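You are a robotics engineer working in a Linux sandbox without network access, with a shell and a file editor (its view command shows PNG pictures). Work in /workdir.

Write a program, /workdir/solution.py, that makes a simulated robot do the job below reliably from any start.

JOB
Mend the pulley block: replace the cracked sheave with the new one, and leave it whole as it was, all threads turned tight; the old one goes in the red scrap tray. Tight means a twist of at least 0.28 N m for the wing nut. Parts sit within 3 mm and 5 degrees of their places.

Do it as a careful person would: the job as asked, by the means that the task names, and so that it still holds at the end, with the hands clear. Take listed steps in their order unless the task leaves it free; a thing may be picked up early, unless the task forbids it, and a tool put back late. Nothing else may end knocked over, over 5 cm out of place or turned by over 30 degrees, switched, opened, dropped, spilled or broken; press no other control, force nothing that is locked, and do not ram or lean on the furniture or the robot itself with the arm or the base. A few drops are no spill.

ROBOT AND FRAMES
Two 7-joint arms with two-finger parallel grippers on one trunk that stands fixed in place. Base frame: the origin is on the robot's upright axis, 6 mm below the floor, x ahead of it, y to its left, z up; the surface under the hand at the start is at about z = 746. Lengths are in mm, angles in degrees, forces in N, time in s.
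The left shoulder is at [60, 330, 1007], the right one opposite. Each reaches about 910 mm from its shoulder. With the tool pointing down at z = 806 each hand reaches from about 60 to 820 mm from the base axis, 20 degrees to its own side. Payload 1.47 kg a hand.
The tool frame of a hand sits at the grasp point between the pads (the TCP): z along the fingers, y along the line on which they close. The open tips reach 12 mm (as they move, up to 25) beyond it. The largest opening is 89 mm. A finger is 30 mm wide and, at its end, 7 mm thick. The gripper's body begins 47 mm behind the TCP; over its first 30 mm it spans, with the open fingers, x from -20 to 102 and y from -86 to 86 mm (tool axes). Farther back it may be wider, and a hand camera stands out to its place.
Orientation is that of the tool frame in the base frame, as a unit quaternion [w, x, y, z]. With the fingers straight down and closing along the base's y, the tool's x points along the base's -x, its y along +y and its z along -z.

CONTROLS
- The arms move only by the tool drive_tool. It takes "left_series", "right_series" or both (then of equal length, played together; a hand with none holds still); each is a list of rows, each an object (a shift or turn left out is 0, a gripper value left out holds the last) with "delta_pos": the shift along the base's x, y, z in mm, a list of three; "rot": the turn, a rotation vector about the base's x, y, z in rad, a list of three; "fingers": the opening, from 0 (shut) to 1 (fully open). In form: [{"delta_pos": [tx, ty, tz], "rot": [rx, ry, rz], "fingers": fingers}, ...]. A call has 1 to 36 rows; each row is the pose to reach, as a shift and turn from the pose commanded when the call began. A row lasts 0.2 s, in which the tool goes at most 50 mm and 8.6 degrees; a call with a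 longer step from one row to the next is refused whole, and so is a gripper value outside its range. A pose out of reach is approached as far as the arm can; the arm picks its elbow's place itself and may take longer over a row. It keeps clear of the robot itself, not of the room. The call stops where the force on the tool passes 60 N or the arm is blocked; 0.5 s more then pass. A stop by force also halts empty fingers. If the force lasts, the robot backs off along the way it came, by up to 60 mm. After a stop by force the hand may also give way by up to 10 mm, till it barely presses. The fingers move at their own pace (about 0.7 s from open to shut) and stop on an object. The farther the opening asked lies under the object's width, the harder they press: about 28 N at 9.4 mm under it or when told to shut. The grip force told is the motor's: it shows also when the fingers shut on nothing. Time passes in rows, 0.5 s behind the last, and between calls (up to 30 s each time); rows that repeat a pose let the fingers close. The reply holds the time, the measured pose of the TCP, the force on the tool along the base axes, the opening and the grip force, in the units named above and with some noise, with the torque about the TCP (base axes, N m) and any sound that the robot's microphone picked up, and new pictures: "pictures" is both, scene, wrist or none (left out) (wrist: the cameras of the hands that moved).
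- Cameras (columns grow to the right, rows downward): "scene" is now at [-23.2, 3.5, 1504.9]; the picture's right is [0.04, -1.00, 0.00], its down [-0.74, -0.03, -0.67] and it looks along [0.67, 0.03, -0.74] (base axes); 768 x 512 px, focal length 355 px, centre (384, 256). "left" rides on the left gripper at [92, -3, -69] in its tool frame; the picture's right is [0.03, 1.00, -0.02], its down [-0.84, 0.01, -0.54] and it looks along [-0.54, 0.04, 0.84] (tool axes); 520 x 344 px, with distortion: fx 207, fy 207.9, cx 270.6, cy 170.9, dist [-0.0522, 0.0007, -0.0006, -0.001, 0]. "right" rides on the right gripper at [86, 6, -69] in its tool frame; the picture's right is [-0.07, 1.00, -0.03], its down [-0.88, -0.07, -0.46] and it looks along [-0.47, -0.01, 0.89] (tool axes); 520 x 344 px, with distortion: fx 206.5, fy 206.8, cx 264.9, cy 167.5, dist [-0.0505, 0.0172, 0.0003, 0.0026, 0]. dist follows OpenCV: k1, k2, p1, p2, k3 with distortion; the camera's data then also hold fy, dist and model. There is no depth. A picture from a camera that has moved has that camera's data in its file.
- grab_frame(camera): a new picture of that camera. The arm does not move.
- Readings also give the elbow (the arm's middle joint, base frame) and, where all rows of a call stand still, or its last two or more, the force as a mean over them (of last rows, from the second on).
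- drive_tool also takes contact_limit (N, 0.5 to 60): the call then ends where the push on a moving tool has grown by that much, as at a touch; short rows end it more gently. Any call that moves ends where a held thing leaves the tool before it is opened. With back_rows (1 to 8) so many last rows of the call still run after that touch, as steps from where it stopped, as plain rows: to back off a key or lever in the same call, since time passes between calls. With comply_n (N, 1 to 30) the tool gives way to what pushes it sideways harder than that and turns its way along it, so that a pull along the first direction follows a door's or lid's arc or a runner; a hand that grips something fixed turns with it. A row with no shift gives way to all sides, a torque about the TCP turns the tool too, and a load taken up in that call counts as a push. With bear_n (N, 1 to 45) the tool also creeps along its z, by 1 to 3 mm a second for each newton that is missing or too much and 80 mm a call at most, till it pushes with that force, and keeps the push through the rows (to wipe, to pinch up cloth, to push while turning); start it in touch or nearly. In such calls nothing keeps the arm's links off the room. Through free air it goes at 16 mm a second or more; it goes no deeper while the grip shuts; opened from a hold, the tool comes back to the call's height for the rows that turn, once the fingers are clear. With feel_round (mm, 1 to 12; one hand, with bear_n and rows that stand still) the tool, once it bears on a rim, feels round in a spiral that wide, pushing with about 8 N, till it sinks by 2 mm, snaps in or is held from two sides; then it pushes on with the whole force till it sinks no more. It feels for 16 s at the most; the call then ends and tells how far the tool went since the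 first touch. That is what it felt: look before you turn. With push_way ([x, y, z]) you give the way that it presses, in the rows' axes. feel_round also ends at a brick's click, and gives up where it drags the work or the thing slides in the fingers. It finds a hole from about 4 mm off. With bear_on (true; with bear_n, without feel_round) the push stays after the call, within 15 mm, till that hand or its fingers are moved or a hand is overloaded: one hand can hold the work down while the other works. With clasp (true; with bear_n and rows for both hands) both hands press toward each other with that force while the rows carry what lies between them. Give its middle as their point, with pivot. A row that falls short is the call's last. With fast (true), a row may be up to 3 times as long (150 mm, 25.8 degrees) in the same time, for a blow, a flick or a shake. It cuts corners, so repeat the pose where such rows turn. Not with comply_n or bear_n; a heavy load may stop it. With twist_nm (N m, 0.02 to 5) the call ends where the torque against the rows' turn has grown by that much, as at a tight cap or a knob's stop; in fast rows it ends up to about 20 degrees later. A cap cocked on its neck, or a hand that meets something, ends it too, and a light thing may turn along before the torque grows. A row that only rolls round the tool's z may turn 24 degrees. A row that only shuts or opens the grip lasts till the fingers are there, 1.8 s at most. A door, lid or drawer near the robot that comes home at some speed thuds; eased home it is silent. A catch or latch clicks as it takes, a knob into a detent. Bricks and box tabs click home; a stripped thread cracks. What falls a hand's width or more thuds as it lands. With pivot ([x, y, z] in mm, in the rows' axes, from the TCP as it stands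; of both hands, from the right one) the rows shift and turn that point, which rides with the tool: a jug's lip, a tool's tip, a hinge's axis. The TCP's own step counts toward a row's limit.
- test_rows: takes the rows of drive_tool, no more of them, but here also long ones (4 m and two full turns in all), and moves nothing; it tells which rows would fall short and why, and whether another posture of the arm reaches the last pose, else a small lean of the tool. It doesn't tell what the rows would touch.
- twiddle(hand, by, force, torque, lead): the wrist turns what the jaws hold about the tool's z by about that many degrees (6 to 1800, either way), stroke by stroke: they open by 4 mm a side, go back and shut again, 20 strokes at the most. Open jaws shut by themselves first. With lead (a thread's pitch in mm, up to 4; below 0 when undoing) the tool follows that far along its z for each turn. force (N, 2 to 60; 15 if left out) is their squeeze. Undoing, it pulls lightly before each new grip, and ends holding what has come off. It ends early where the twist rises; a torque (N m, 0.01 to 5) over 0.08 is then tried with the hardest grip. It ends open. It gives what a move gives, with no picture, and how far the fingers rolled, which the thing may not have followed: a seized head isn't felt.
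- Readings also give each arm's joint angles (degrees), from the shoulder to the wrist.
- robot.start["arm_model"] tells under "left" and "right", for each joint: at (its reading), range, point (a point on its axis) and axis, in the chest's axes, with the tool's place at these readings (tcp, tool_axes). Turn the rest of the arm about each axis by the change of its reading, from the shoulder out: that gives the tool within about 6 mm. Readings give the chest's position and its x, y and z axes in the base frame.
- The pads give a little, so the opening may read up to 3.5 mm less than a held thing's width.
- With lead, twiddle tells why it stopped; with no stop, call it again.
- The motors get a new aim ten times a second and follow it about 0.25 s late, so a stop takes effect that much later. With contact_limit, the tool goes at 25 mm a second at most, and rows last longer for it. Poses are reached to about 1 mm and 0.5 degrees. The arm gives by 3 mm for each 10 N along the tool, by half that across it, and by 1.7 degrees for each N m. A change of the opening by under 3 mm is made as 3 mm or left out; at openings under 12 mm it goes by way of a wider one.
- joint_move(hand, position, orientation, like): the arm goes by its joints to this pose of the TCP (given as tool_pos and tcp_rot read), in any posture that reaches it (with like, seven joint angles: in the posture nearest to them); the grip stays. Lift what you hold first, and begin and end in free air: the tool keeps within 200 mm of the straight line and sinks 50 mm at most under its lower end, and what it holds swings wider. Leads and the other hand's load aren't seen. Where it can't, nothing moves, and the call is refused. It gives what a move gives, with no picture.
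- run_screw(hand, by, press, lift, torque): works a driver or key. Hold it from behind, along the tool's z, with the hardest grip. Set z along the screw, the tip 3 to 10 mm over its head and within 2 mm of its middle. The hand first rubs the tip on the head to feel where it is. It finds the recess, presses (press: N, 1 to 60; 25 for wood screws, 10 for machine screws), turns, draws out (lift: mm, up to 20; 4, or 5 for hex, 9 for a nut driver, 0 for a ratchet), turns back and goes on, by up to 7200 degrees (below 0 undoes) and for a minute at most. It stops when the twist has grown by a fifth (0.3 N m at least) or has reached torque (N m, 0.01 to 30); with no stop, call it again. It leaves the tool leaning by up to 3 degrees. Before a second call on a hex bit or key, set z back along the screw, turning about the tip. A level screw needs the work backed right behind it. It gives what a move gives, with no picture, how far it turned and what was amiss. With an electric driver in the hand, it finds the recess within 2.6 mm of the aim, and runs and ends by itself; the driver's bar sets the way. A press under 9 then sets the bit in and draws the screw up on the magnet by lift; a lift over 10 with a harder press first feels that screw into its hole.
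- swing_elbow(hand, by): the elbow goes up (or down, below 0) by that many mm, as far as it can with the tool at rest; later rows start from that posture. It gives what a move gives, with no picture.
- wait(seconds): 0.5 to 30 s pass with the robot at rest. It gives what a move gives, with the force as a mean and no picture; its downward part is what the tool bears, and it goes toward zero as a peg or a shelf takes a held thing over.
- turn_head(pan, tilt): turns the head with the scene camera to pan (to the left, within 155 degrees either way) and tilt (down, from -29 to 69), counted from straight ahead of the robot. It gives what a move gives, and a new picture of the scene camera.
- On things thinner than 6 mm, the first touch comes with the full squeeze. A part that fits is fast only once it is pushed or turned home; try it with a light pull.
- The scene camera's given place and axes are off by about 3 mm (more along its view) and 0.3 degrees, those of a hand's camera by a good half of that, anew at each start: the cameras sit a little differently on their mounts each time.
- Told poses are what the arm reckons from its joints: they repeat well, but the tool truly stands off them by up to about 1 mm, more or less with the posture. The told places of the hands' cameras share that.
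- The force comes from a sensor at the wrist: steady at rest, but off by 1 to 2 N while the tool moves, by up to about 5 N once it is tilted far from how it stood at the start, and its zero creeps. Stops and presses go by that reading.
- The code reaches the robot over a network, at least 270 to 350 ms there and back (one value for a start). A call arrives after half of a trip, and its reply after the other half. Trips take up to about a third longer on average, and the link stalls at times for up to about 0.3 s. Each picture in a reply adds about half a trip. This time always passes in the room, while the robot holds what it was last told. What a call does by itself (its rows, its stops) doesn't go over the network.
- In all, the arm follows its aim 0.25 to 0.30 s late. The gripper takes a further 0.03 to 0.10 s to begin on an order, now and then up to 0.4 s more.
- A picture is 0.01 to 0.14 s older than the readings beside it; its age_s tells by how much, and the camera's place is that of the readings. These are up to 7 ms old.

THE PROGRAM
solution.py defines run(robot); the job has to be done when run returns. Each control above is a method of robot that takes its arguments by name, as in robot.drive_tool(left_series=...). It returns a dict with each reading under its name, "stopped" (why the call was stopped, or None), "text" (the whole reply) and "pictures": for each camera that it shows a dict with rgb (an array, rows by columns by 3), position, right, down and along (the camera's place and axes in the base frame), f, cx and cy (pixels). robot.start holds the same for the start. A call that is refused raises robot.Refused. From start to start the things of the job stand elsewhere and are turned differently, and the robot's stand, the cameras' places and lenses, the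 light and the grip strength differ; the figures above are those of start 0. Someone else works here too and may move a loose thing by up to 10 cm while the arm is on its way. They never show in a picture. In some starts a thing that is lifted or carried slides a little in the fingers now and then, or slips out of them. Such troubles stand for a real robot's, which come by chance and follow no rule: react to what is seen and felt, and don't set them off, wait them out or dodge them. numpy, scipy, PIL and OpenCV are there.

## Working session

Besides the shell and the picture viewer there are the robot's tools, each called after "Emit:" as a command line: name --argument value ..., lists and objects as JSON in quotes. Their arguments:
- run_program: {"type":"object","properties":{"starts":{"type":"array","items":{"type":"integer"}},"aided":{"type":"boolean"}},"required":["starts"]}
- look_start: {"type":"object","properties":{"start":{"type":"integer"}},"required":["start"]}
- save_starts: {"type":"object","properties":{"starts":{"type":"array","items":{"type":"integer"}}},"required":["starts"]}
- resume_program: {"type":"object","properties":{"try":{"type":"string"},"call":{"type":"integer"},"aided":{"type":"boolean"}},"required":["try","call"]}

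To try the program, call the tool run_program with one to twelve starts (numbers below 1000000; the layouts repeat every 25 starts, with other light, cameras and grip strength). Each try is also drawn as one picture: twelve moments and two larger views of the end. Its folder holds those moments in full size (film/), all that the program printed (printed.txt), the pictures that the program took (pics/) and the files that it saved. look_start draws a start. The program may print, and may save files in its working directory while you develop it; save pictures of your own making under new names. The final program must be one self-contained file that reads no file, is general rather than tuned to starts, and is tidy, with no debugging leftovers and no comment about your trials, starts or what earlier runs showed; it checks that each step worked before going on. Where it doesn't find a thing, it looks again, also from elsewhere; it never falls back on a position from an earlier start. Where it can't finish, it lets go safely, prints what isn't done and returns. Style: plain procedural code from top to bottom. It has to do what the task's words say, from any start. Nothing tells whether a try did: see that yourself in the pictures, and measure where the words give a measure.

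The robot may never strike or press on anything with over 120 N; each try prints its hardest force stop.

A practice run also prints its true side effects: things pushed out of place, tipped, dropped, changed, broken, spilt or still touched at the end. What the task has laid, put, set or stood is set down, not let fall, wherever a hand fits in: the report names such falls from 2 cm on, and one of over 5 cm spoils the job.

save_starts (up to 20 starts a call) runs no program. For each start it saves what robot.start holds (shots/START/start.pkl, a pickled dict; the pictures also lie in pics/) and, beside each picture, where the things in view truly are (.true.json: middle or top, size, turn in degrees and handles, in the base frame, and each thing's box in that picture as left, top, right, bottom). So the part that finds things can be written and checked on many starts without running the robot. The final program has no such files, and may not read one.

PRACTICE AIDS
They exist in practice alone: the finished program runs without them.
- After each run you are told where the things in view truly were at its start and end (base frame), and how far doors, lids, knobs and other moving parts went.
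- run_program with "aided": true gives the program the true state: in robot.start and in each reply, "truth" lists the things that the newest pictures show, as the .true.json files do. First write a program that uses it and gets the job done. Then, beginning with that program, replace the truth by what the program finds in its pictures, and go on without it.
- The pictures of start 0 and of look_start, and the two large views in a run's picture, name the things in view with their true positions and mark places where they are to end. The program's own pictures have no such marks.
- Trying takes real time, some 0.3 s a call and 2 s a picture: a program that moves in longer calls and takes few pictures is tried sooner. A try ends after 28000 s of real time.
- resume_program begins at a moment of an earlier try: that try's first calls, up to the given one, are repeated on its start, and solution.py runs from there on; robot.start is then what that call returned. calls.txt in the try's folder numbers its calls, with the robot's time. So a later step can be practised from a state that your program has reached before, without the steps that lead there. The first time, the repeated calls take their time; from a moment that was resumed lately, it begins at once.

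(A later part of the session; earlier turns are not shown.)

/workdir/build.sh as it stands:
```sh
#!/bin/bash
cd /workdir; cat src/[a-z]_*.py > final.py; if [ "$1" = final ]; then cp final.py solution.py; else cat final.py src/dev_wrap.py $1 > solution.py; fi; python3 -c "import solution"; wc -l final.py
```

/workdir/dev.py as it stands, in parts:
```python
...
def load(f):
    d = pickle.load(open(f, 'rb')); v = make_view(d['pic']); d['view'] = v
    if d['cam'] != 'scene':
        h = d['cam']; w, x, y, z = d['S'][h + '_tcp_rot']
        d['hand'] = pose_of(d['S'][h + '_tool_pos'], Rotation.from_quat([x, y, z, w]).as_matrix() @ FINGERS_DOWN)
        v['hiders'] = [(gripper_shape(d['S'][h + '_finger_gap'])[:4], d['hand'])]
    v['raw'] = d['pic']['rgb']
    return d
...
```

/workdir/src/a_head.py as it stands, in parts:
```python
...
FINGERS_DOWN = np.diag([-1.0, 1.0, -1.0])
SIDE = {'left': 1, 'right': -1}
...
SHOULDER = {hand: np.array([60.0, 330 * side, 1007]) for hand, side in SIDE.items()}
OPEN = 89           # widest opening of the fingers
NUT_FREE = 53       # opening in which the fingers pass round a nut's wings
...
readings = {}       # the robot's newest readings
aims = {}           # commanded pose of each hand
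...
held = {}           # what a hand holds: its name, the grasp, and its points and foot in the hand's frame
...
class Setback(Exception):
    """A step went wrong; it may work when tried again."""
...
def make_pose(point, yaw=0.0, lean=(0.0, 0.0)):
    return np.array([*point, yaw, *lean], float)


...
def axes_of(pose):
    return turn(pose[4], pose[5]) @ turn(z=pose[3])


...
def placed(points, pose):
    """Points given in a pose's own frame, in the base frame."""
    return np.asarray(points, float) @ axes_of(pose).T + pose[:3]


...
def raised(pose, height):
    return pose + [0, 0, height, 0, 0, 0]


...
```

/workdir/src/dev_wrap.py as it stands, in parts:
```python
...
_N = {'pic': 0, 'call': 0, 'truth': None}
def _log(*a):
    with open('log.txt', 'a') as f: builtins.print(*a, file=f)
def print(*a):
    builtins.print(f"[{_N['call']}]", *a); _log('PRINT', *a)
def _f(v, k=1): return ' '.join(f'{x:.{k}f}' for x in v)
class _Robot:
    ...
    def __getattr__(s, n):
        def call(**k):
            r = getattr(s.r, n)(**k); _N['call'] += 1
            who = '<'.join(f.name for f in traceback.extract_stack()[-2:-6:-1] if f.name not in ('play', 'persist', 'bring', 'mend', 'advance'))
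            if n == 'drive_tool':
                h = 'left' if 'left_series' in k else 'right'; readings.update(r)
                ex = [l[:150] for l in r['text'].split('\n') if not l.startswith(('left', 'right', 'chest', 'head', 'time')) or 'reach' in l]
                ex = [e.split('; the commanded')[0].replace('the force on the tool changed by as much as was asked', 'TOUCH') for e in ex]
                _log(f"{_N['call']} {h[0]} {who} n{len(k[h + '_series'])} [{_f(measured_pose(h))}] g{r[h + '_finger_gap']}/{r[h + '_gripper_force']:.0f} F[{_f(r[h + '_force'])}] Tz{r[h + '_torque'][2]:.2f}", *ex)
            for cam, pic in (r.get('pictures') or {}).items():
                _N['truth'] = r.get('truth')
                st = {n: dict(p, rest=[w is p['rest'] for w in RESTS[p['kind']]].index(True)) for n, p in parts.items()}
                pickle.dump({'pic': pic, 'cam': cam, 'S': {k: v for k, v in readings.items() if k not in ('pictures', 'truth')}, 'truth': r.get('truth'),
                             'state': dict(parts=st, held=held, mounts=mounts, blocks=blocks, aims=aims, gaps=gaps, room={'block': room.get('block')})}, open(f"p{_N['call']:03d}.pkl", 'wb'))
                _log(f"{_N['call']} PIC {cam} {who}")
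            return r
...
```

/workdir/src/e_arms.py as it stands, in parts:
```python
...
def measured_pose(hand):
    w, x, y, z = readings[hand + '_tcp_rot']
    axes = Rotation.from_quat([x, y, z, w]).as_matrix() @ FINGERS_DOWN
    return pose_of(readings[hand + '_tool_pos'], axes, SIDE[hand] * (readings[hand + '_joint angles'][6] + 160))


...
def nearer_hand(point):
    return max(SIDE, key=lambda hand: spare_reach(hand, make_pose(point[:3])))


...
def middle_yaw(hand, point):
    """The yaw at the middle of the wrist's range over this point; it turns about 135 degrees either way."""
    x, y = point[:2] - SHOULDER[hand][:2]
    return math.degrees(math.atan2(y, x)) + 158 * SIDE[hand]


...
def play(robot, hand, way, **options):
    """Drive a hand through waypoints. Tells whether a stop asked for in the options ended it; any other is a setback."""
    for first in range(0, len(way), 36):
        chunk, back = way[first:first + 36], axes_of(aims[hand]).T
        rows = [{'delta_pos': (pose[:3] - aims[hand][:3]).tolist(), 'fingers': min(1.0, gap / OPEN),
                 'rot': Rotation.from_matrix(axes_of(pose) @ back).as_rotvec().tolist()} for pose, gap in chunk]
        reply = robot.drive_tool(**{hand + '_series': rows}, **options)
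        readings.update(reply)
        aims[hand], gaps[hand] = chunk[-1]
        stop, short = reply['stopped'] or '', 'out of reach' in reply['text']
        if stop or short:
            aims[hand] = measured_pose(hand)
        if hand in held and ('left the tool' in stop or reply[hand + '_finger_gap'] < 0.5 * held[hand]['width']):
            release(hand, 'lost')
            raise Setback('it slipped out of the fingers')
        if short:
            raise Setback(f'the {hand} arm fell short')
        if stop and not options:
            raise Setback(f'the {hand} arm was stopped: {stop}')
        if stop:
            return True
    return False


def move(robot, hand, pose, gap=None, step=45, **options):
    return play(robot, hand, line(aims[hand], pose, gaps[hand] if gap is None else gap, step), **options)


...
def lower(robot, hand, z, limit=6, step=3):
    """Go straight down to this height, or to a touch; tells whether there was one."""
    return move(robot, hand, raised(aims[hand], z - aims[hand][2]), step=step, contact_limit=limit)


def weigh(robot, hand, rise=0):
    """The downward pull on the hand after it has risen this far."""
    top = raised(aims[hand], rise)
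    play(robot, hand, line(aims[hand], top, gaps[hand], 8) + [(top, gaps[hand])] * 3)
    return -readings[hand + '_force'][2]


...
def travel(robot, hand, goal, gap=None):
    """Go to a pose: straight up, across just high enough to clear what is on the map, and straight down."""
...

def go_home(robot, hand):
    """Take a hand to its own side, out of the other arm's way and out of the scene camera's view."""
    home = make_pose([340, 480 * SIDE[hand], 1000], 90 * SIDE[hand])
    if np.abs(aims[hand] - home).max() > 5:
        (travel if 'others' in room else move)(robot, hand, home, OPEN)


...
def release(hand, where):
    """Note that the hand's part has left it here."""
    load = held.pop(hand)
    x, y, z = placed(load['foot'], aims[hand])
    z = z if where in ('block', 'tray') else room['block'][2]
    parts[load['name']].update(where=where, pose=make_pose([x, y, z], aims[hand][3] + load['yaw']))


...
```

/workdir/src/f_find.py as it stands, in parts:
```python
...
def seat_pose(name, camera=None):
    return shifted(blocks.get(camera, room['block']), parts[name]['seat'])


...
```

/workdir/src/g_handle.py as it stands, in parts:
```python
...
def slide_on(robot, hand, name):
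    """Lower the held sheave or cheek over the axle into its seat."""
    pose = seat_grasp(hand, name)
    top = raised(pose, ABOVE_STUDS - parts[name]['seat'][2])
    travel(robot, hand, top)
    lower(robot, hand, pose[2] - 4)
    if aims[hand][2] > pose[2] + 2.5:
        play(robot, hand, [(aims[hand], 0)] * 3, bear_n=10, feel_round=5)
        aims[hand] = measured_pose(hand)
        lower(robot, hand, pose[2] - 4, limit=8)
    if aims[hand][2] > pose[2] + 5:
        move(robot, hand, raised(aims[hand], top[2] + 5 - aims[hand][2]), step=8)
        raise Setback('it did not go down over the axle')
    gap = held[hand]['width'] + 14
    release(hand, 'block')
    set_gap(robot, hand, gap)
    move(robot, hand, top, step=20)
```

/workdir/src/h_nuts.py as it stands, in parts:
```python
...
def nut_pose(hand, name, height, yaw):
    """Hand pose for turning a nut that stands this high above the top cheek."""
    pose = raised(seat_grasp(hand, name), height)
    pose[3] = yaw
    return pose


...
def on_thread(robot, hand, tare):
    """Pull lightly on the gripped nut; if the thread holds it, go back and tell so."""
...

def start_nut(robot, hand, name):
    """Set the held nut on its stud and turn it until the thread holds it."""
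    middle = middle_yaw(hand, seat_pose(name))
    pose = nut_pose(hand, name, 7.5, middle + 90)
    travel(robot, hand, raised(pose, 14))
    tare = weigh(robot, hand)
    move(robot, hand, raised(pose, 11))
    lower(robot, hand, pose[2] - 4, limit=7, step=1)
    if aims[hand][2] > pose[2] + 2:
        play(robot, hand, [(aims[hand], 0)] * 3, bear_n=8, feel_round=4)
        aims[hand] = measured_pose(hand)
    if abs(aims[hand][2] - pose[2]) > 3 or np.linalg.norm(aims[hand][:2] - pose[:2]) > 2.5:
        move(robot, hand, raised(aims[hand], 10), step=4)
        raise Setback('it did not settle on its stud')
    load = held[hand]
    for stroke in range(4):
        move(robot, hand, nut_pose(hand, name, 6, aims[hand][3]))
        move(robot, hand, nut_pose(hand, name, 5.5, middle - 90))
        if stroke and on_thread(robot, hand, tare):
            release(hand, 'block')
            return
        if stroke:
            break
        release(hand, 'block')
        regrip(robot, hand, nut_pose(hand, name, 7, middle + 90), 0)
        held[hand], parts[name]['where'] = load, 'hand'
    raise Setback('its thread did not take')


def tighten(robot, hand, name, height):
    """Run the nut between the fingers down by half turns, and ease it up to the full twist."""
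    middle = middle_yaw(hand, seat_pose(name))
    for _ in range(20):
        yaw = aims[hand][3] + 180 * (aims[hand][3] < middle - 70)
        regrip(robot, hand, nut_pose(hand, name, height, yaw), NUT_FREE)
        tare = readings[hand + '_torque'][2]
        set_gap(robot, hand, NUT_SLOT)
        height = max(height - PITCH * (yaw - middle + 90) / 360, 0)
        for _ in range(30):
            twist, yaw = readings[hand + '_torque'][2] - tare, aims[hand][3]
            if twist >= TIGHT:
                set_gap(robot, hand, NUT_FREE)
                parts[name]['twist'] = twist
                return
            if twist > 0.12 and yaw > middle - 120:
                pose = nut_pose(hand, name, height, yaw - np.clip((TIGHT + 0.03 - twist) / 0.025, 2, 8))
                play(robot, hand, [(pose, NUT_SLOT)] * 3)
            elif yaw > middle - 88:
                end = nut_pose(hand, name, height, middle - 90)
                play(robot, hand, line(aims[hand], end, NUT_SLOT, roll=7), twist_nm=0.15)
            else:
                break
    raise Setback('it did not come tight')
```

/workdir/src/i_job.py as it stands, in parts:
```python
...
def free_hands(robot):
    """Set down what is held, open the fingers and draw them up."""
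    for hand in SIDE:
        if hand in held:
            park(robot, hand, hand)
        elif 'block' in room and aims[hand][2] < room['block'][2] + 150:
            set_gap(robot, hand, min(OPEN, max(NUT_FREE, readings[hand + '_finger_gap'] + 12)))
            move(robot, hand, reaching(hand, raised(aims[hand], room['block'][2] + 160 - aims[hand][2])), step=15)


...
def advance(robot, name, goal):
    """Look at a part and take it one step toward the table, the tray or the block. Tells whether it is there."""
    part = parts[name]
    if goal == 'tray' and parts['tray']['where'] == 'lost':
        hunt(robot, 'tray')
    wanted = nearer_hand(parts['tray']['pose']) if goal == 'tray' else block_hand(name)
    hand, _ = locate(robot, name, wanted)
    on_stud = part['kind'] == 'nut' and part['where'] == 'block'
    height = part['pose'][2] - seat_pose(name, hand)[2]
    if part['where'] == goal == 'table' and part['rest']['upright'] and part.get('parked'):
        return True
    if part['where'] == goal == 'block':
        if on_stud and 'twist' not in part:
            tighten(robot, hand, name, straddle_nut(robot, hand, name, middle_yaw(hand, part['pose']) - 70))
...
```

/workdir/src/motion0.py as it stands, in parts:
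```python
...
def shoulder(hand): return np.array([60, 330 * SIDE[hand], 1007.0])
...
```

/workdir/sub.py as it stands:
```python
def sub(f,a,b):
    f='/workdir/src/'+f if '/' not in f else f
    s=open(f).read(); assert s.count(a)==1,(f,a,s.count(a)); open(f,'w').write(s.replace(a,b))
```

```bash
cd /workdir && cat kin.py | head -80; python3 - <<'E'
import pickle,glob,numpy as np
np.set_printoptions(precision=1,suppress=True,linewidth=200)
s=pickle.load(open('shots/8/start.pkl','rb'))
for h in ('left','right'): print(h,[j['range'] for j in s['arm_model'][h]['joints']] if 'joints' in s['arm_model'][h] else s['arm_model'][h])
for f in sorted(glob.glob('runs/011_start8/p*.pkl')):
    d=pickle.load(open(f,'rb')); S=d['S']
    print(f[-7:-4],d['cam'],S['right_tool_pos'],round(d['state']['aims']['right'][3]),S['right_joint angles'],S['right_elbow'])
E
grep -B12 'BRING top cheek block' runs/011_start8/log.txt | cut -c1-200; grep -c reach runs/011_start*/log.txt
```

```text
import pickle, json, numpy as np
from scipy.spatial.transform import Rotation as Rot
def fk(m, q):
    R=np.eye(3); t=np.zeros(3); pts=[]; axs=[]
    for a,p,q0,qq in zip(m['axis'],m['point'],m['at'],q):
        a=np.array(a);p=np.array(p)
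        pts.append(R@p+t); axs.append(R@a)
        Ri=Rot.from_rotvec(a/np.linalg.norm(a)*np.radians(qq-q0)).as_matrix()
        t=R@(p-Ri@p)+t; R=R@Ri
    return R@np.array(m['tcp'])+t, R@np.array(m['tool_axes']).T, np.array(pts), np.array(axs)
def truth(s):
    th={}
    for c in ['scene','left','right']:
        for t in json.load(open(f'shots/{s}/pics/000_{c}.true.json'))['things']:
            th[(t['name'],tuple(t.get('centre',t.get('top'))))]=t
    return list(th.values())
if __name__=='__main__':
    st=pickle.load(open('shots/0/start.pkl','rb'))
    np.set_printoptions(precision=2,suppress=True)
    for h in ['left','right']:
        m=st['arm_model'][h]
        print(*fk(m,[0]*7),sep='\n')
    def slack(p,z):
        out=[]
        for sy in (330,-330):
            d=np.hypot(p[0]-60,p[1]-sy)-76
            out.append(648.8-np.hypot(d,z+247-1007))
        return np.round(out)
    for s in range(25):
        T=truth(s)
        print(s,[ (t['name'][:3], slack(t.get('centre',t.get('top')), t.get('centre',t.get('top'))[2]+{'wing nut':42,'top cheek':50,'new sheave':18,'red scrap tray inside':26}[t['name']]).tolist()) for t in sorted(T,key=lambda t:t['name']) if t['name'] in('wing nut','top cheek','new sheave','red scrap tray inside')])
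left {'at': [36.49, -13.04, 1.27, 110.72, 0.27, 82.3, -142.32], 'range': [[-175.0, 175.0], [-116.0, 118.0], [-175.0, 175.0], [-3.0, 181.0], [-175.0, 175.0], [-95.0, 178.0], [-175.0, 175.0]], 'point': [[60.0, 330.0, 0.0], [60.0, 330.0, 0.0], [6.9, 369.3, 285.4], [47.3, 338.0, 297.3], [323.8, 123.8, 328.3], [323.8, 123.8, 328.3], [384.0, 77.3, 231.3]], 'axis': [[0.0, 0.0, -1.0], [0.5947, 0.8039, 0.0], [0.1813, -0.1342, -0.9742], [0.612, 0.7909, 0.005], [-0.7842, 0.606, 0.1337], [0.6115, 0.7912, 0.0004], [-0.0004, -0.0002, 1.0]], 'slides': [False, False, False, False, False, False, False], 'tcp': [384.1, 77.4, 81.5], 'tool_axes': [[-1.0, 0.0004, -0.0004], [0.0004, 1.0, 0.0002], [0.0004, 0.0002, -1.0]]}
right {'at': [89.33, -33.34, -72.03, 111.06, -32.04, 81.83, -154.5], 'range': [[-175.0, 175.0], [-116.0, 118.0], [-175.0, 175.0], [-3.0, 181.0], [-175.0, 175.0], [-95.0, 178.0], [-175.0, 175.0]], 'point': [[60.0, -330.0, 0.0], [60.0, -330.0, 0.0], [58.1, -491.0, 244.8], [108.2, -478.1, 253.7], [440.1, -364.5, 270.2], [440.1, -364.5, 270.2], [508.7, -331.8, 173.2]], 'axis': [[0.0, 0.0, 1.0], [-0.9999, 0.0116, 0.0], [-0.0064, -0.5496, 0.8354], [-0.2993, 0.7982, 0.5228], [0.8927, 0.4277, -0.142], [-0.4324, 0.9017, -0.0028], [0.0014, -0.0025, -1.0]], 'slides': [False, False, False, False, False, False, False], 'tcp': [508.9, -332.2, 23.4], 'tool_axes': [[-1.0, -0.0021, -0.0013], [-0.0021, 1.0, -0.0025], [0.0014, -0.0025, -1.0]]}
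003 scene [339.6, -479.6, 1000.0] -90 [32.6, -49.4, -45.1, 138.2, -33.0, 82.5, -85.7] [-87.1, -467.8, 1225.9]
005 right [663.0, -115.7, 923.3] -48 [46.7, 43.6, -43.0, 72.0, 29.2, 75.2, -127.1] [244.1, -186.9, 1192.9]
007 right [662.6, -115.9, 923.2] -138 [54.4, 50.4, -58.9, 71.5, 42.0, 79.9, -42.5] [237.9, -159.2, 1172.9]
009 right [662.5, -115.5, 922.7] -228 [57.9, 57.2, -70.5, 70.4, 52.5, 85.3, 43.6] [238.1, -139.3, 1151.1]
015 right [693.0, -51.5, 894.7] -94 [42.0, 59.3, -43.6, 48.5, 36.7, 82.8, -75.0] [286.0, -174.9, 1124.1]
053 right [560.2, -60.1, 824.3] -45 [67.0, 37.7, -45.8, 101.9, 32.7, 54.6, -128.2] [176.0, -153.0, 1216.3]
055 right [683.8, -165.3, 895.2] -94 [47.1, 50.4, -53.0, 72.6, 39.4, 75.3, -90.8] [257.9, -178.9, 1169.7]
095 right [539.3, -160.2, 823.9] -53 [72.3, 31.9, -57.1, 116.8, 35.1, 50.1, -131.5] [156.9, -173.0, 1241.0]
097 right [688.2, -108.9, 866.2] -94 [48.2, 56.7, -52.2, 65.8, 42.4, 75.8, -85.2] [266.0, -162.1, 1140.9]
108 right [559.5, 99.3, 809.2] -95 [70.1, 58.1, -48.4, 72.3, 43.2, 67.8, -65.5] [187.9, -92.0, 1132.0]
110 right [687.8, -108.6, 865.0] -94 [47.4, 55.6, -50.0, 66.4, 41.0, 74.8, -84.7] [265.9, -164.8, 1145.1]
112 right [687.6, -108.4, 864.9] -94 [47.4, 55.6, -50.0, 66.5, 41.0, 74.8, -84.7] [265.9, -164.8, 1145.1]
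123 right [619.7, -299.4, 810.1] -84 [48.3, 43.0, -53.9, 103.2, 41.5, 56.4, -118.9] [239.9, -192.1, 1200.1]
125 right [687.8, -108.0, 863.2] -94 [46.9, 55.8, -49.4, 66.0, 40.7, 74.9, -84.4] [268.0, -166.0, 1144.0]
136 right [499.5, -319.6, 807.9] -95 [68.7, 25.8, -67.7, 132.4, 36.0, 43.4, -110.2] [157.8, -212.1, 1261.9]
138 right [688.5, -107.7, 865.0] -94 [46.4, 55.4, -48.4, 65.7, 39.8, 74.8, -84.5] [268.1, -168.0, 1145.1]
150 left [339.9, -479.6, 1000.1] -90 [115.5, 36.8, -150.6, 139.6, 17.7, 74.1, -135.1] [22.7, -193.9, 1269.1]
157 left [340.0, -479.5, 1000.1] -90 [115.5, 36.8, -150.6, 139.6, 17.7, 74.1, -135.2] [23.1, -193.2, 1268.9]
158 scene [340.0, -479.5, 1000.1] -90 [115.5, 36.8, -150.6, 139.6, 17.7, 74.1, -135.2] [23.1, -193.2, 1268.9]
164 left [340.0, -479.6, 1000.1] -90 [115.5, 36.8, -150.6, 139.6, 17.7, 74.1, -135.2] [23.1, -193.2, 1268.9]
167 right [759.2, -234.1, 809.9] -210 [171.8, -67.1, -140.7, 46.8, -36.7, 75.6, 50.2] [347.8, -338.1, 1083.9]
178 right [687.9, -107.9, 865.4] -94 [167.8, -60.8, -119.5, 65.3, -50.5, 79.1, -44.2] [331.8, -341.9, 1128.0]
180 right [498.3, -320.3, 808.5] -94 [106.1, -39.3, -102.4, 131.1, -51.4, 52.2, -48.0] [163.0, -503.1, 1225.9]
191 right [688.4, -108.6, 864.0] -94 [167.9, -60.8, -119.7, 65.4, -50.7, 79.1, -44.2] [332.0, -341.9, 1127.0]
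193 right [620.0, -300.8, 810.1] -80 [130.1, -53.1, -113.3, 102.2, -54.8, 63.9, -64.0] [256.0, -488.1, 1165.9]
204 right [687.5, -108.3, 864.6] -94 [167.6, -60.8, -119.3, 65.5, -50.8, 79.2, -43.8] [331.8, -343.0, 1127.1]
195 r move<lower<pick_up n10 [620.8 -300.7 760.3 -79.9 0.0 -0.2] g68.0/0 F[0.1 -0.2 -0.2] Tz0.02
196 r move<set_gap<close_on n1 [620.6 -301.2 759.9 -79.9 0.0 -0.2] g52.1/28 F[0.0 -0.1 -0.3] Tz0.02
197 r weigh<pick_up n4 [620.9 -300.8 767.5 -79.9 0.0 -0.2] g52.1/28 F[0.1 -0.3 -0.6] Tz0.02
198 r weigh<pick_up n7 [620.7 -300.6 795.0 -79.9 0.0 -0.2] g52.1/28 F[-0.1 -0.4 -0.6] Tz0.01
199 r travel<slide_on n12 [687.8 -108.8 865.0 -94.1 0.1 -0.1] g52.1/28 F[-0.2 -0.8 -0.6] Tz0.02
200 r move<lower<slide_on n19 [688.9 -108.5 813.9 -94.1 0.1 -0.1] g52.1/28 F[-0.1 -0.7 0.6] Tz0.02 stopped in row 19 (right hand): TOUCH
201 r move<set_gap<slide_on n1 [688.8 -108.4 813.8 -94.1 0.1 -0.1] g64.0/0 F[0.1 -0.4 -0.1] Tz0.02
202 r move<slide_on n3 [688.0 -108.1 865.0 -94.7 0.1 -0.1] g64.0/0 F[-0.3 -0.2 -0.2] Tz0.02
203 r travel<locate n1 [687.5 -108.3 864.6 -94.7 0.0 0.0] g88.8/0 F[0.0 -0.5 -0.5] Tz0.01
204 PIC right look<locate
   SEAT upper sheave -0.4 0.9 1.0 0.0 0.0 0.0 0.69
   SPOT upper sheave True block 0 [688.3 -107.5 789.7 -94.4 0.0 0.0] 0.0s ('sheave', [689.0, -107.0], 790.0, -109.0, 0)
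== BRING top cheek block
runs/011_start0/log.txt:0
runs/011_start1/log.txt:1
runs/011_start12/log.txt:0
runs/011_start8/log.txt:10
```

```bash
cd /workdir && python3 - <<'E'
from sub import sub
sub('e_arms.py',"""        if short:
            raise Setback(f'the {hand} arm fell short')
""","""        if short and 'bear_n' not in options and np.abs(aims[hand] - chunk[-1][0]).max() > 3:
            raise Setback(f'the {hand} arm fell short')
""")
sub('e_arms.py','''    home = make_pose([340, 480 * SIDE[hand], 1000], 90 * SIDE[hand])
    if np.abs(aims[hand] - home).max() > 5:
        (travel if 'others' in room else move)(robot, hand, home, OPEN)
''','''    home = make_pose([510, 520 * SIDE[hand], 1020], 90 * SIDE[hand])
    if np.abs(aims[hand] - home).max() > 5:
        (travel if 'others' in room else move)(robot, hand, home, OPEN)
    if wound_up(hand, 45):
        x, y, z, w = Rotation.from_matrix(axes_of(home) @ FINGERS_DOWN).as_quat().tolist()
        readings.update(robot.joint_move(hand=hand, position=home[:3].tolist(), orientation=[w, x, y, z], like=HOME_JOINTS))
        aims[hand] = measured_pose(hand)
''')
sub('e_arms.py','''def go_home(robot, hand):
    """Take a hand to its own side, out of the other arm's way and out of the scene camera's view."""''','''def wound_up(hand, limit):
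    """Whether the shoulder's two upright joints have turned against each other, toward their ends."""
    return np.abs(np.subtract(readings[hand + '_joint angles'], HOME_JOINTS)[[0, 2]]).min() > limit


def go_home(robot, hand):
    """Take a hand to its own side, out of the other arm's way and the scene camera's view, and unwind its shoulder."""''')
sub('a_head.py',"OPEN = 89 ","HOME_JOINTS = [-23, 0, 0, 85, 0, 95, -90]\nOPEN = 89 ")
s=open('src/h_nuts.py').read()
a=s.index('def start_nut'); b=s.index('def tighten')
s=s[:a]+'''def start_nut(robot, hand, name):
    """Set the held nut on its stud and turn it until the thread holds it."""
    middle = middle_yaw(hand, seat_pose(name))
    pose = nut_pose(hand, name, 7.5, middle + 90)
    pose[:2] += (seat_pose(name, hand)[:3] - placed(held[hand]['foot'], pose))[:2]
    travel(robot, hand, raised(pose, 14))
    tare = weigh(robot, hand)
    for _ in range(3):
        move(robot, hand, raised(pose, 11))
        lower(robot, hand, pose[2] - 3, limit=5, step=1)
        if aims[hand][2] > pose[2] + 3:
            feel_round(robot, hand, 6, 3)
        move(robot, hand, nut_pose(hand, name, 6, aims[hand][3]))
        move(robot, hand, nut_pose(hand, name, 5.5, middle - 90))
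        if on_thread(robot, hand, tare):
            release(hand, 'block')
            return
        move(robot, hand, raised(aims[hand], 5))
    raise Setback('its thread did not take')


'''+s[b:]
open('src/h_nuts.py','w').write(s)
sub('g_handle.py',"""        play(robot, hand, [(aims[hand], 0)] * 3, bear_n=10, feel_round=5)
        aims[hand] = measured_pose(hand)
""","""        feel_round(robot, hand, 10, 5)
""")
sub('e_arms.py','''def weigh(''','''def feel_round(robot, hand, push, radius):
    """Rub the held part round on what it rests on, until its hole finds the pin."""
    play(robot, hand, [(aims[hand], 0)] * 3, bear_n=push, feel_round=radius)
    aims[hand] = measured_pose(hand)


def weigh(''')
sub('i_job.py',"""    wanted = nearer_hand(""","""    for hand in SIDE:
        if wound_up(hand, 100):
            go_home(robot, hand)
    wanted = nearer_hand(""")
sub('dev_wrap.py',"""Tz{r[h + '_torque'][2]:.2f}", *ex)""","""Tz{r[h + '_torque'][2]:.2f}", *ex, *([f"J[{_f(r[h + '_joint angles'][:3], 0)}]"] if 'travel' in who or 'home' in who else []))
            if n == 'joint_move': _log(_N['call'], 'JOINT', k['hand'], r[k['hand'] + '_joint angles'], r['stopped'], r['time'])""")
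E
./build.sh
```

```text
1196 final.py
```

Emit:
run_program --starts '[1,8,12,6,13,21,24,3]' --aided true

```text
start 1: the program ran to its end; ended at 874 s after 319 calls; force stops 0; side effects: none; picture: runs/012_start1/film.png
truly, at the start (base frame, mm): new sheave middle [611.0, -74.0, 755.0], turned 33.0 degrees; middle cheek middle [712.0, 80.0, 805.0], turned -81.0 degrees; sheave middle [712.0, 80.0, 809.0], turned -81.0 degrees; top cheek middle [712.0, 80.0, 826.0], turned -81.0 degrees; wing nut middle [703.0, 137.0, 845.0], turned -81.0 degrees; wing nut middle [721.0, 24.0, 845.0], turned -81.0 degrees; cracked sheave middle [712.0, 80.0, 781.0], turned -81.0 degrees; red scrap tray inside top [676.0, 379.0, 751.0], turned -55.0 degrees
truly, at the end (base frame, mm): new sheave middle [712.0, 80.0, 781.0], turned 41.0 degrees; middle cheek middle [713.0, 81.0, 805.0], turned -81.0 degrees; sheave middle [712.0, 81.0, 809.0], turned -72.0 degrees; top cheek middle [712.0, 81.0, 826.0], turned -81.0 degrees; wing nut middle [703.0, 137.0, 845.0], turned -152.0 degrees; wing nut middle [721.0, 24.0, 845.0], turned -165.0 degrees; cracked sheave middle [674.0, 377.0, 759.0], turned -139.0 degrees; red scrap tray inside top [676.0, 379.0, 751.0], turned -55.0 degrees; red scrap tray middle [676.0, 379.0, 762.0], turned -55.0 degrees
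[318] The block is mended, its nuts are tight at 0.38 and 0.38 N m, and the cracked sheave is in the scrap tray.

start 8: the program ran to its end; ended at 903 s after 345 calls; force stops 0; side effects: none; picture: runs/012_start8/film.png
truly, at the start (base frame, mm): new sheave middle [759.0, -238.0, 744.0], turned 20.0 degrees; middle cheek middle [690.0, -109.0, 794.0], turned -94.0 degrees; sheave middle [690.0, -109.0, 798.0], turned -94.0 degrees; top cheek middle [690.0, -109.0, 815.0], turned -94.0 degrees; wing nut middle [694.0, -52.0, 834.0], turned -94.0 degrees; wing nut middle [685.0, -165.0, 834.0], turned -94.0 degrees; cracked sheave middle [690.0, -109.0, 770.0], turned -94.0 degrees; red scrap tray inside top [767.0, 153.0, 740.0], turned -104.0 degrees; hook cheek middle [693.0, -70.0, 791.0], turned -94.0 degrees
truly, at the end (base frame, mm): new sheave middle [689.0, -108.0, 770.0], turned 135.0 degrees; middle cheek middle [689.0, -108.0, 794.0], turned -94.0 degrees; sheave middle [689.0, -108.0, 798.0], turned -108.0 degrees; top cheek middle [689.0, -108.0, 815.0], turned -95.0 degrees; wing nut middle [693.0, -52.0, 834.0], turned -83.0 degrees; wing nut middle [684.0, -165.0, 834.0], turned 92.0 degrees; cracked sheave middle [770.0, 157.0, 748.0], turned -54.0 degrees; red scrap tray inside top [767.0, 153.0, 740.0], turned -104.0 degrees
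[330] hook-end nut to the block: the right arm was stopped: stopped in row 3 (right hand): the held thing left the tool; the commanded pose is now the measured one
[344] The block is mended, its nuts are tight at 0.43 and 0.53 N m, and the cracked sheave is in the scrap tray.

start 12: the program ran to its end; ended at 1005 s after 353 calls; force stops 0; side effects: none; picture: runs/012_start12/film.png
truly, at the start (base frame, mm): new sheave middle [641.0, -318.0, 757.0], turned 176.0 degrees; middle cheek middle [681.0, 26.0, 807.0], turned -86.0 degrees; sheave middle [681.0, 26.0, 811.0], turned -86.0 degrees; top cheek middle [681.0, 26.0, 828.0], turned -86.0 degrees; wing nut middle [677.0, 83.0, 847.0], turned -86.0 degrees; wing nut middle [685.0, -31.0, 847.0], turned -86.0 degrees; cracked sheave middle [681.0, 26.0, 783.0], turned -86.0 degrees; red scrap tray inside top [858.0, 265.0, 753.0], turned -105.0 degrees; hook cheek middle [678.0, 64.0, 804.0], turned -86.0 degrees
truly, at the end (base frame, mm): new sheave middle [681.0, 27.0, 783.0], turned 179.0 degrees; middle cheek middle [682.0, 27.0, 807.0], turned -87.0 degrees; sheave middle [681.0, 27.0, 811.0], turned -84.0 degrees; top cheek middle [682.0, 27.0, 828.0], turned -87.0 degrees; wing nut middle [678.0, 84.0, 847.0], turned -160.0 degrees; wing nut middle [684.0, -30.0, 847.0], turned 109.0 degrees; cracked sheave middle [855.0, 267.0, 761.0], turned 2.0 degrees; red scrap tray inside top [858.0, 265.0, 753.0], turned -105.0 degrees
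[352] The block is mended, its nuts are tight at 0.41 and 0.44 N m, and the cracked sheave is in the scrap tray.

start 6: the program ran to its end; ended at 978 s after 350 calls; force stops 0; side effects: none; picture: runs/012_start6/film.png
truly, at the start (base frame, mm): new sheave middle [707.0, -281.0, 742.0], turned -81.0 degrees; middle cheek middle [711.0, -89.0, 792.0], turned -98.0 degrees; sheave middle [711.0, -89.0, 796.0], turned -98.0 degrees; top cheek middle [711.0, -89.0, 813.0], turned -98.0 degrees; wing nut middle [719.0, -33.0, 832.0], turned -98.0 degrees; wing nut middle [704.0, -146.0, 832.0], turned -98.0 degrees; cracked sheave middle [711.0, -89.0, 768.0], turned -98.0 degrees; red scrap tray inside top [716.0, 218.0, 738.0], turned -87.0 degrees; hook cheek middle [716.0, -51.0, 789.0], turned -98.0 degrees
truly, at the end (base frame, mm): new sheave middle [712.0, -90.0, 768.0], turned -130.0 degrees; middle cheek middle [712.0, -90.0, 792.0], turned -98.0 degrees; sheave middle [711.0, -90.0, 796.0], turned -103.0 degrees; top cheek middle [710.0, -90.0, 813.0], turned -98.0 degrees; wing nut middle [720.0, -34.0, 832.0], turned 110.0 degrees; wing nut middle [703.0, -146.0, 832.0], turned -77.0 degrees; cracked sheave middle [717.0, 220.0, 746.0], turned -7.0 degrees; red scrap tray inside top [716.0, 218.0, 738.0], turned -87.0 degrees
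[217] top cheek to the block: it did not go down over the axle
[349] The block is mended, its nuts are tight at 0.42 and 0.39 N m, and the cracked sheave is in the scrap tray.

start 13: the program ran to its end; ended at 1228 s after 479 calls; force stops 0; side effects: none; picture: runs/012_start13/film.png
truly, at the start (base frame, mm): new sheave middle [647.0, -246.0, 751.0], turned 152.0 degrees; middle cheek middle [708.0, 73.0, 801.0], turned -84.0 degrees; sheave middle [708.0, 73.0, 805.0], turned -84.0 degrees; top cheek middle [708.0, 73.0, 822.0], turned -84.0 degrees; wing nut middle [701.0, 130.0, 841.0], turned -84.0 degrees; wing nut middle [714.0, 17.0, 841.0], turned -84.0 degrees; cracked sheave middle [708.0, 73.0, 777.0], turned -84.0 degrees; red scrap tray inside top [615.0, 318.0, 747.0], turned -79.0 degrees; red scrap tray middle [615.0, 318.0, 758.0], turned -79.0 degrees
truly, at the end (base frame, mm): new sheave middle [707.0, 73.0, 777.0], turned 157.0 degrees; middle cheek middle [602.0, 197.0, 775.0], turned -75.0 degrees; sheave middle [481.0, 20.0, 751.0], turned -83.0 degrees; top cheek middle [521.0, -181.0, 750.0], turned -83.0 degrees; wing nut middle [580.0, 20.0, 755.0], turned 51.0 degrees; wing nut middle [558.0, 111.0, 755.0], turned 33.0 degrees; cracked sheave middle [616.0, 318.0, 755.0], turned 10.0 degrees; red scrap tray inside top [616.0, 318.0, 747.0], turned -79.0 degrees; red scrap tray middle [616.0, 318.0, 758.0], turned -79.0 degrees
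[185] middle cheek to the block: it slipped out of the fingers
[219] middle cheek to the block: it could not be seen clearly
[250] middle cheek to the block: it could not be seen clearly
[280] middle cheek to the block: it could not be seen clearly
[315] middle cheek to the block: it could not be seen clearly
[346] middle cheek to the block: it could not be seen clearly
[380] middle cheek to the block: it could not be seen clearly
[415] middle cheek to the block: it could not be seen clearly
[446] middle cheek to the block: it could not be seen clearly
[476] middle cheek to the block: it could not be seen clearly
[476] The block is not mended; gave up on: middle cheek to the block. hook-end nut: table, tail-end nut: table, lower sheave: tray, middle cheek: lost, upper sheave: table, top cheek: table, new sheave: block

start 21: the program ran to its end; ended at 987 s after 347 calls; force stops 0; side effects: none; picture: runs/012_start21/film.png
truly, at the start (base frame, mm): new sheave middle [657.0, -204.0, 748.0], turned 179.0 degrees; middle cheek middle [701.0, -31.0, 798.0], turned -98.0 degrees; sheave middle [701.0, -31.0, 802.0], turned -98.0 degrees; top cheek middle [701.0, -31.0, 819.0], turned -98.0 degrees; wing nut middle [709.0, 26.0, 838.0], turned -98.0 degrees; wing nut middle [692.0, -87.0, 838.0], turned -98.0 degrees; cracked sheave middle [701.0, -31.0, 774.0], turned -98.0 degrees; red scrap tray inside top [725.0, 230.0, 744.0], turned -111.0 degrees; red scrap tray middle [725.0, 230.0, 755.0], turned -111.0 degrees; hook cheek middle [706.0, 7.0, 795.0], turned -98.0 degrees
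truly, at the end (base frame, mm): new sheave middle [701.0, -31.0, 774.0], turned 150.0 degrees; middle cheek middle [701.0, -32.0, 798.0], turned -99.0 degrees; sheave middle [701.0, -31.0, 802.0], turned -107.0 degrees; top cheek middle [701.0, -31.0, 819.0], turned -99.0 degrees; wing nut middle [710.0, 25.0, 838.0], turned -165.0 degrees; wing nut middle [692.0, -87.0, 838.0], turned 105.0 degrees; cracked sheave middle [726.0, 230.0, 752.0], turned -29.0 degrees; red scrap tray inside top [725.0, 230.0, 744.0], turned -111.0 degrees
[346] The block is mended, its nuts are tight at 0.40 and 0.48 N m, and the cracked sheave is in the scrap tray.

start 24: the program ran to its end; ended at 933 s after 336 calls; force stops 0; side effects: none; picture: runs/012_start24/film.png
truly, at the start (base frame, mm): new sheave middle [604.0, -65.0, 739.0], turned 66.0 degrees; middle cheek middle [735.0, -125.0, 789.0], turned -83.0 degrees; sheave middle [735.0, -125.0, 793.0], turned -83.0 degrees; top cheek middle [735.0, -125.0, 810.0], turned -83.0 degrees; wing nut middle [728.0, -69.0, 829.0], turned -83.0 degrees; wing nut middle [741.0, -182.0, 829.0], turned -83.0 degrees; cracked sheave middle [735.0, -125.0, 765.0], turned -83.0 degrees; red scrap tray inside top [703.0, 179.0, 735.0], turned -38.0 degrees; red scrap tray middle [703.0, 179.0, 746.0], turned -38.0 degrees
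truly, at the end (base frame, mm): new sheave middle [735.0, -125.0, 765.0], turned 71.0 degrees; middle cheek middle [735.0, -126.0, 789.0], turned -84.0 degrees; sheave middle [735.0, -126.0, 793.0], turned -78.0 degrees; top cheek middle [735.0, -126.0, 810.0], turned -84.0 degrees; wing nut middle [729.0, -69.0, 829.0], turned 107.0 degrees; wing nut middle [741.0, -182.0, 829.0], turned -81.0 degrees; cracked sheave middle [702.0, 180.0, 743.0], turned -124.0 degrees; red scrap tray inside top [703.0, 179.0, 735.0], turned -38.0 degrees
[335] The block is mended, its nuts are tight at 0.38 and 0.40 N m, and the cracked sheave is in the scrap tray.

start 3: the program ran to its end; ended at 954 s after 351 calls; force stops 0; side effects: none; picture: runs/012_start3/film.png
truly, at the start (base frame, mm): new sheave middle [824.0, -205.0, 740.0], turned 158.0 degrees; middle cheek middle [696.0, -83.0, 790.0], turned -85.0 degrees; sheave middle [696.0, -83.0, 794.0], turned -85.0 degrees; top cheek middle [696.0, -83.0, 811.0], turned -85.0 degrees; wing nut middle [691.0, -26.0, 830.0], turned -85.0 degrees; wing nut middle [701.0, -140.0, 830.0], turned -85.0 degrees; cracked sheave middle [696.0, -83.0, 766.0], turned -85.0 degrees; red scrap tray inside top [775.0, 229.0, 735.0], turned -82.0 degrees; hook cheek middle [693.0, -45.0, 787.0], turned -85.0 degrees
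truly, at the end (base frame, mm): new sheave middle [695.0, -83.0, 766.0], turned 162.0 degrees; middle cheek middle [696.0, -83.0, 790.0], turned -86.0 degrees; sheave middle [696.0, -84.0, 794.0], turned -80.0 degrees; top cheek middle [696.0, -83.0, 811.0], turned -85.0 degrees; wing nut middle [691.0, -27.0, 830.0], turned 111.0 degrees; wing nut middle [701.0, -140.0, 830.0], turned -77.0 degrees; cracked sheave middle [773.0, 222.0, 744.0], turned 15.0 degrees; red scrap tray inside top [775.0, 229.0, 735.0], turned -82.0 degrees
[350] The block is mended, its nuts are tight at 0.44 and 0.42 N m, and the cracked sheave is in the scrap tray.
```

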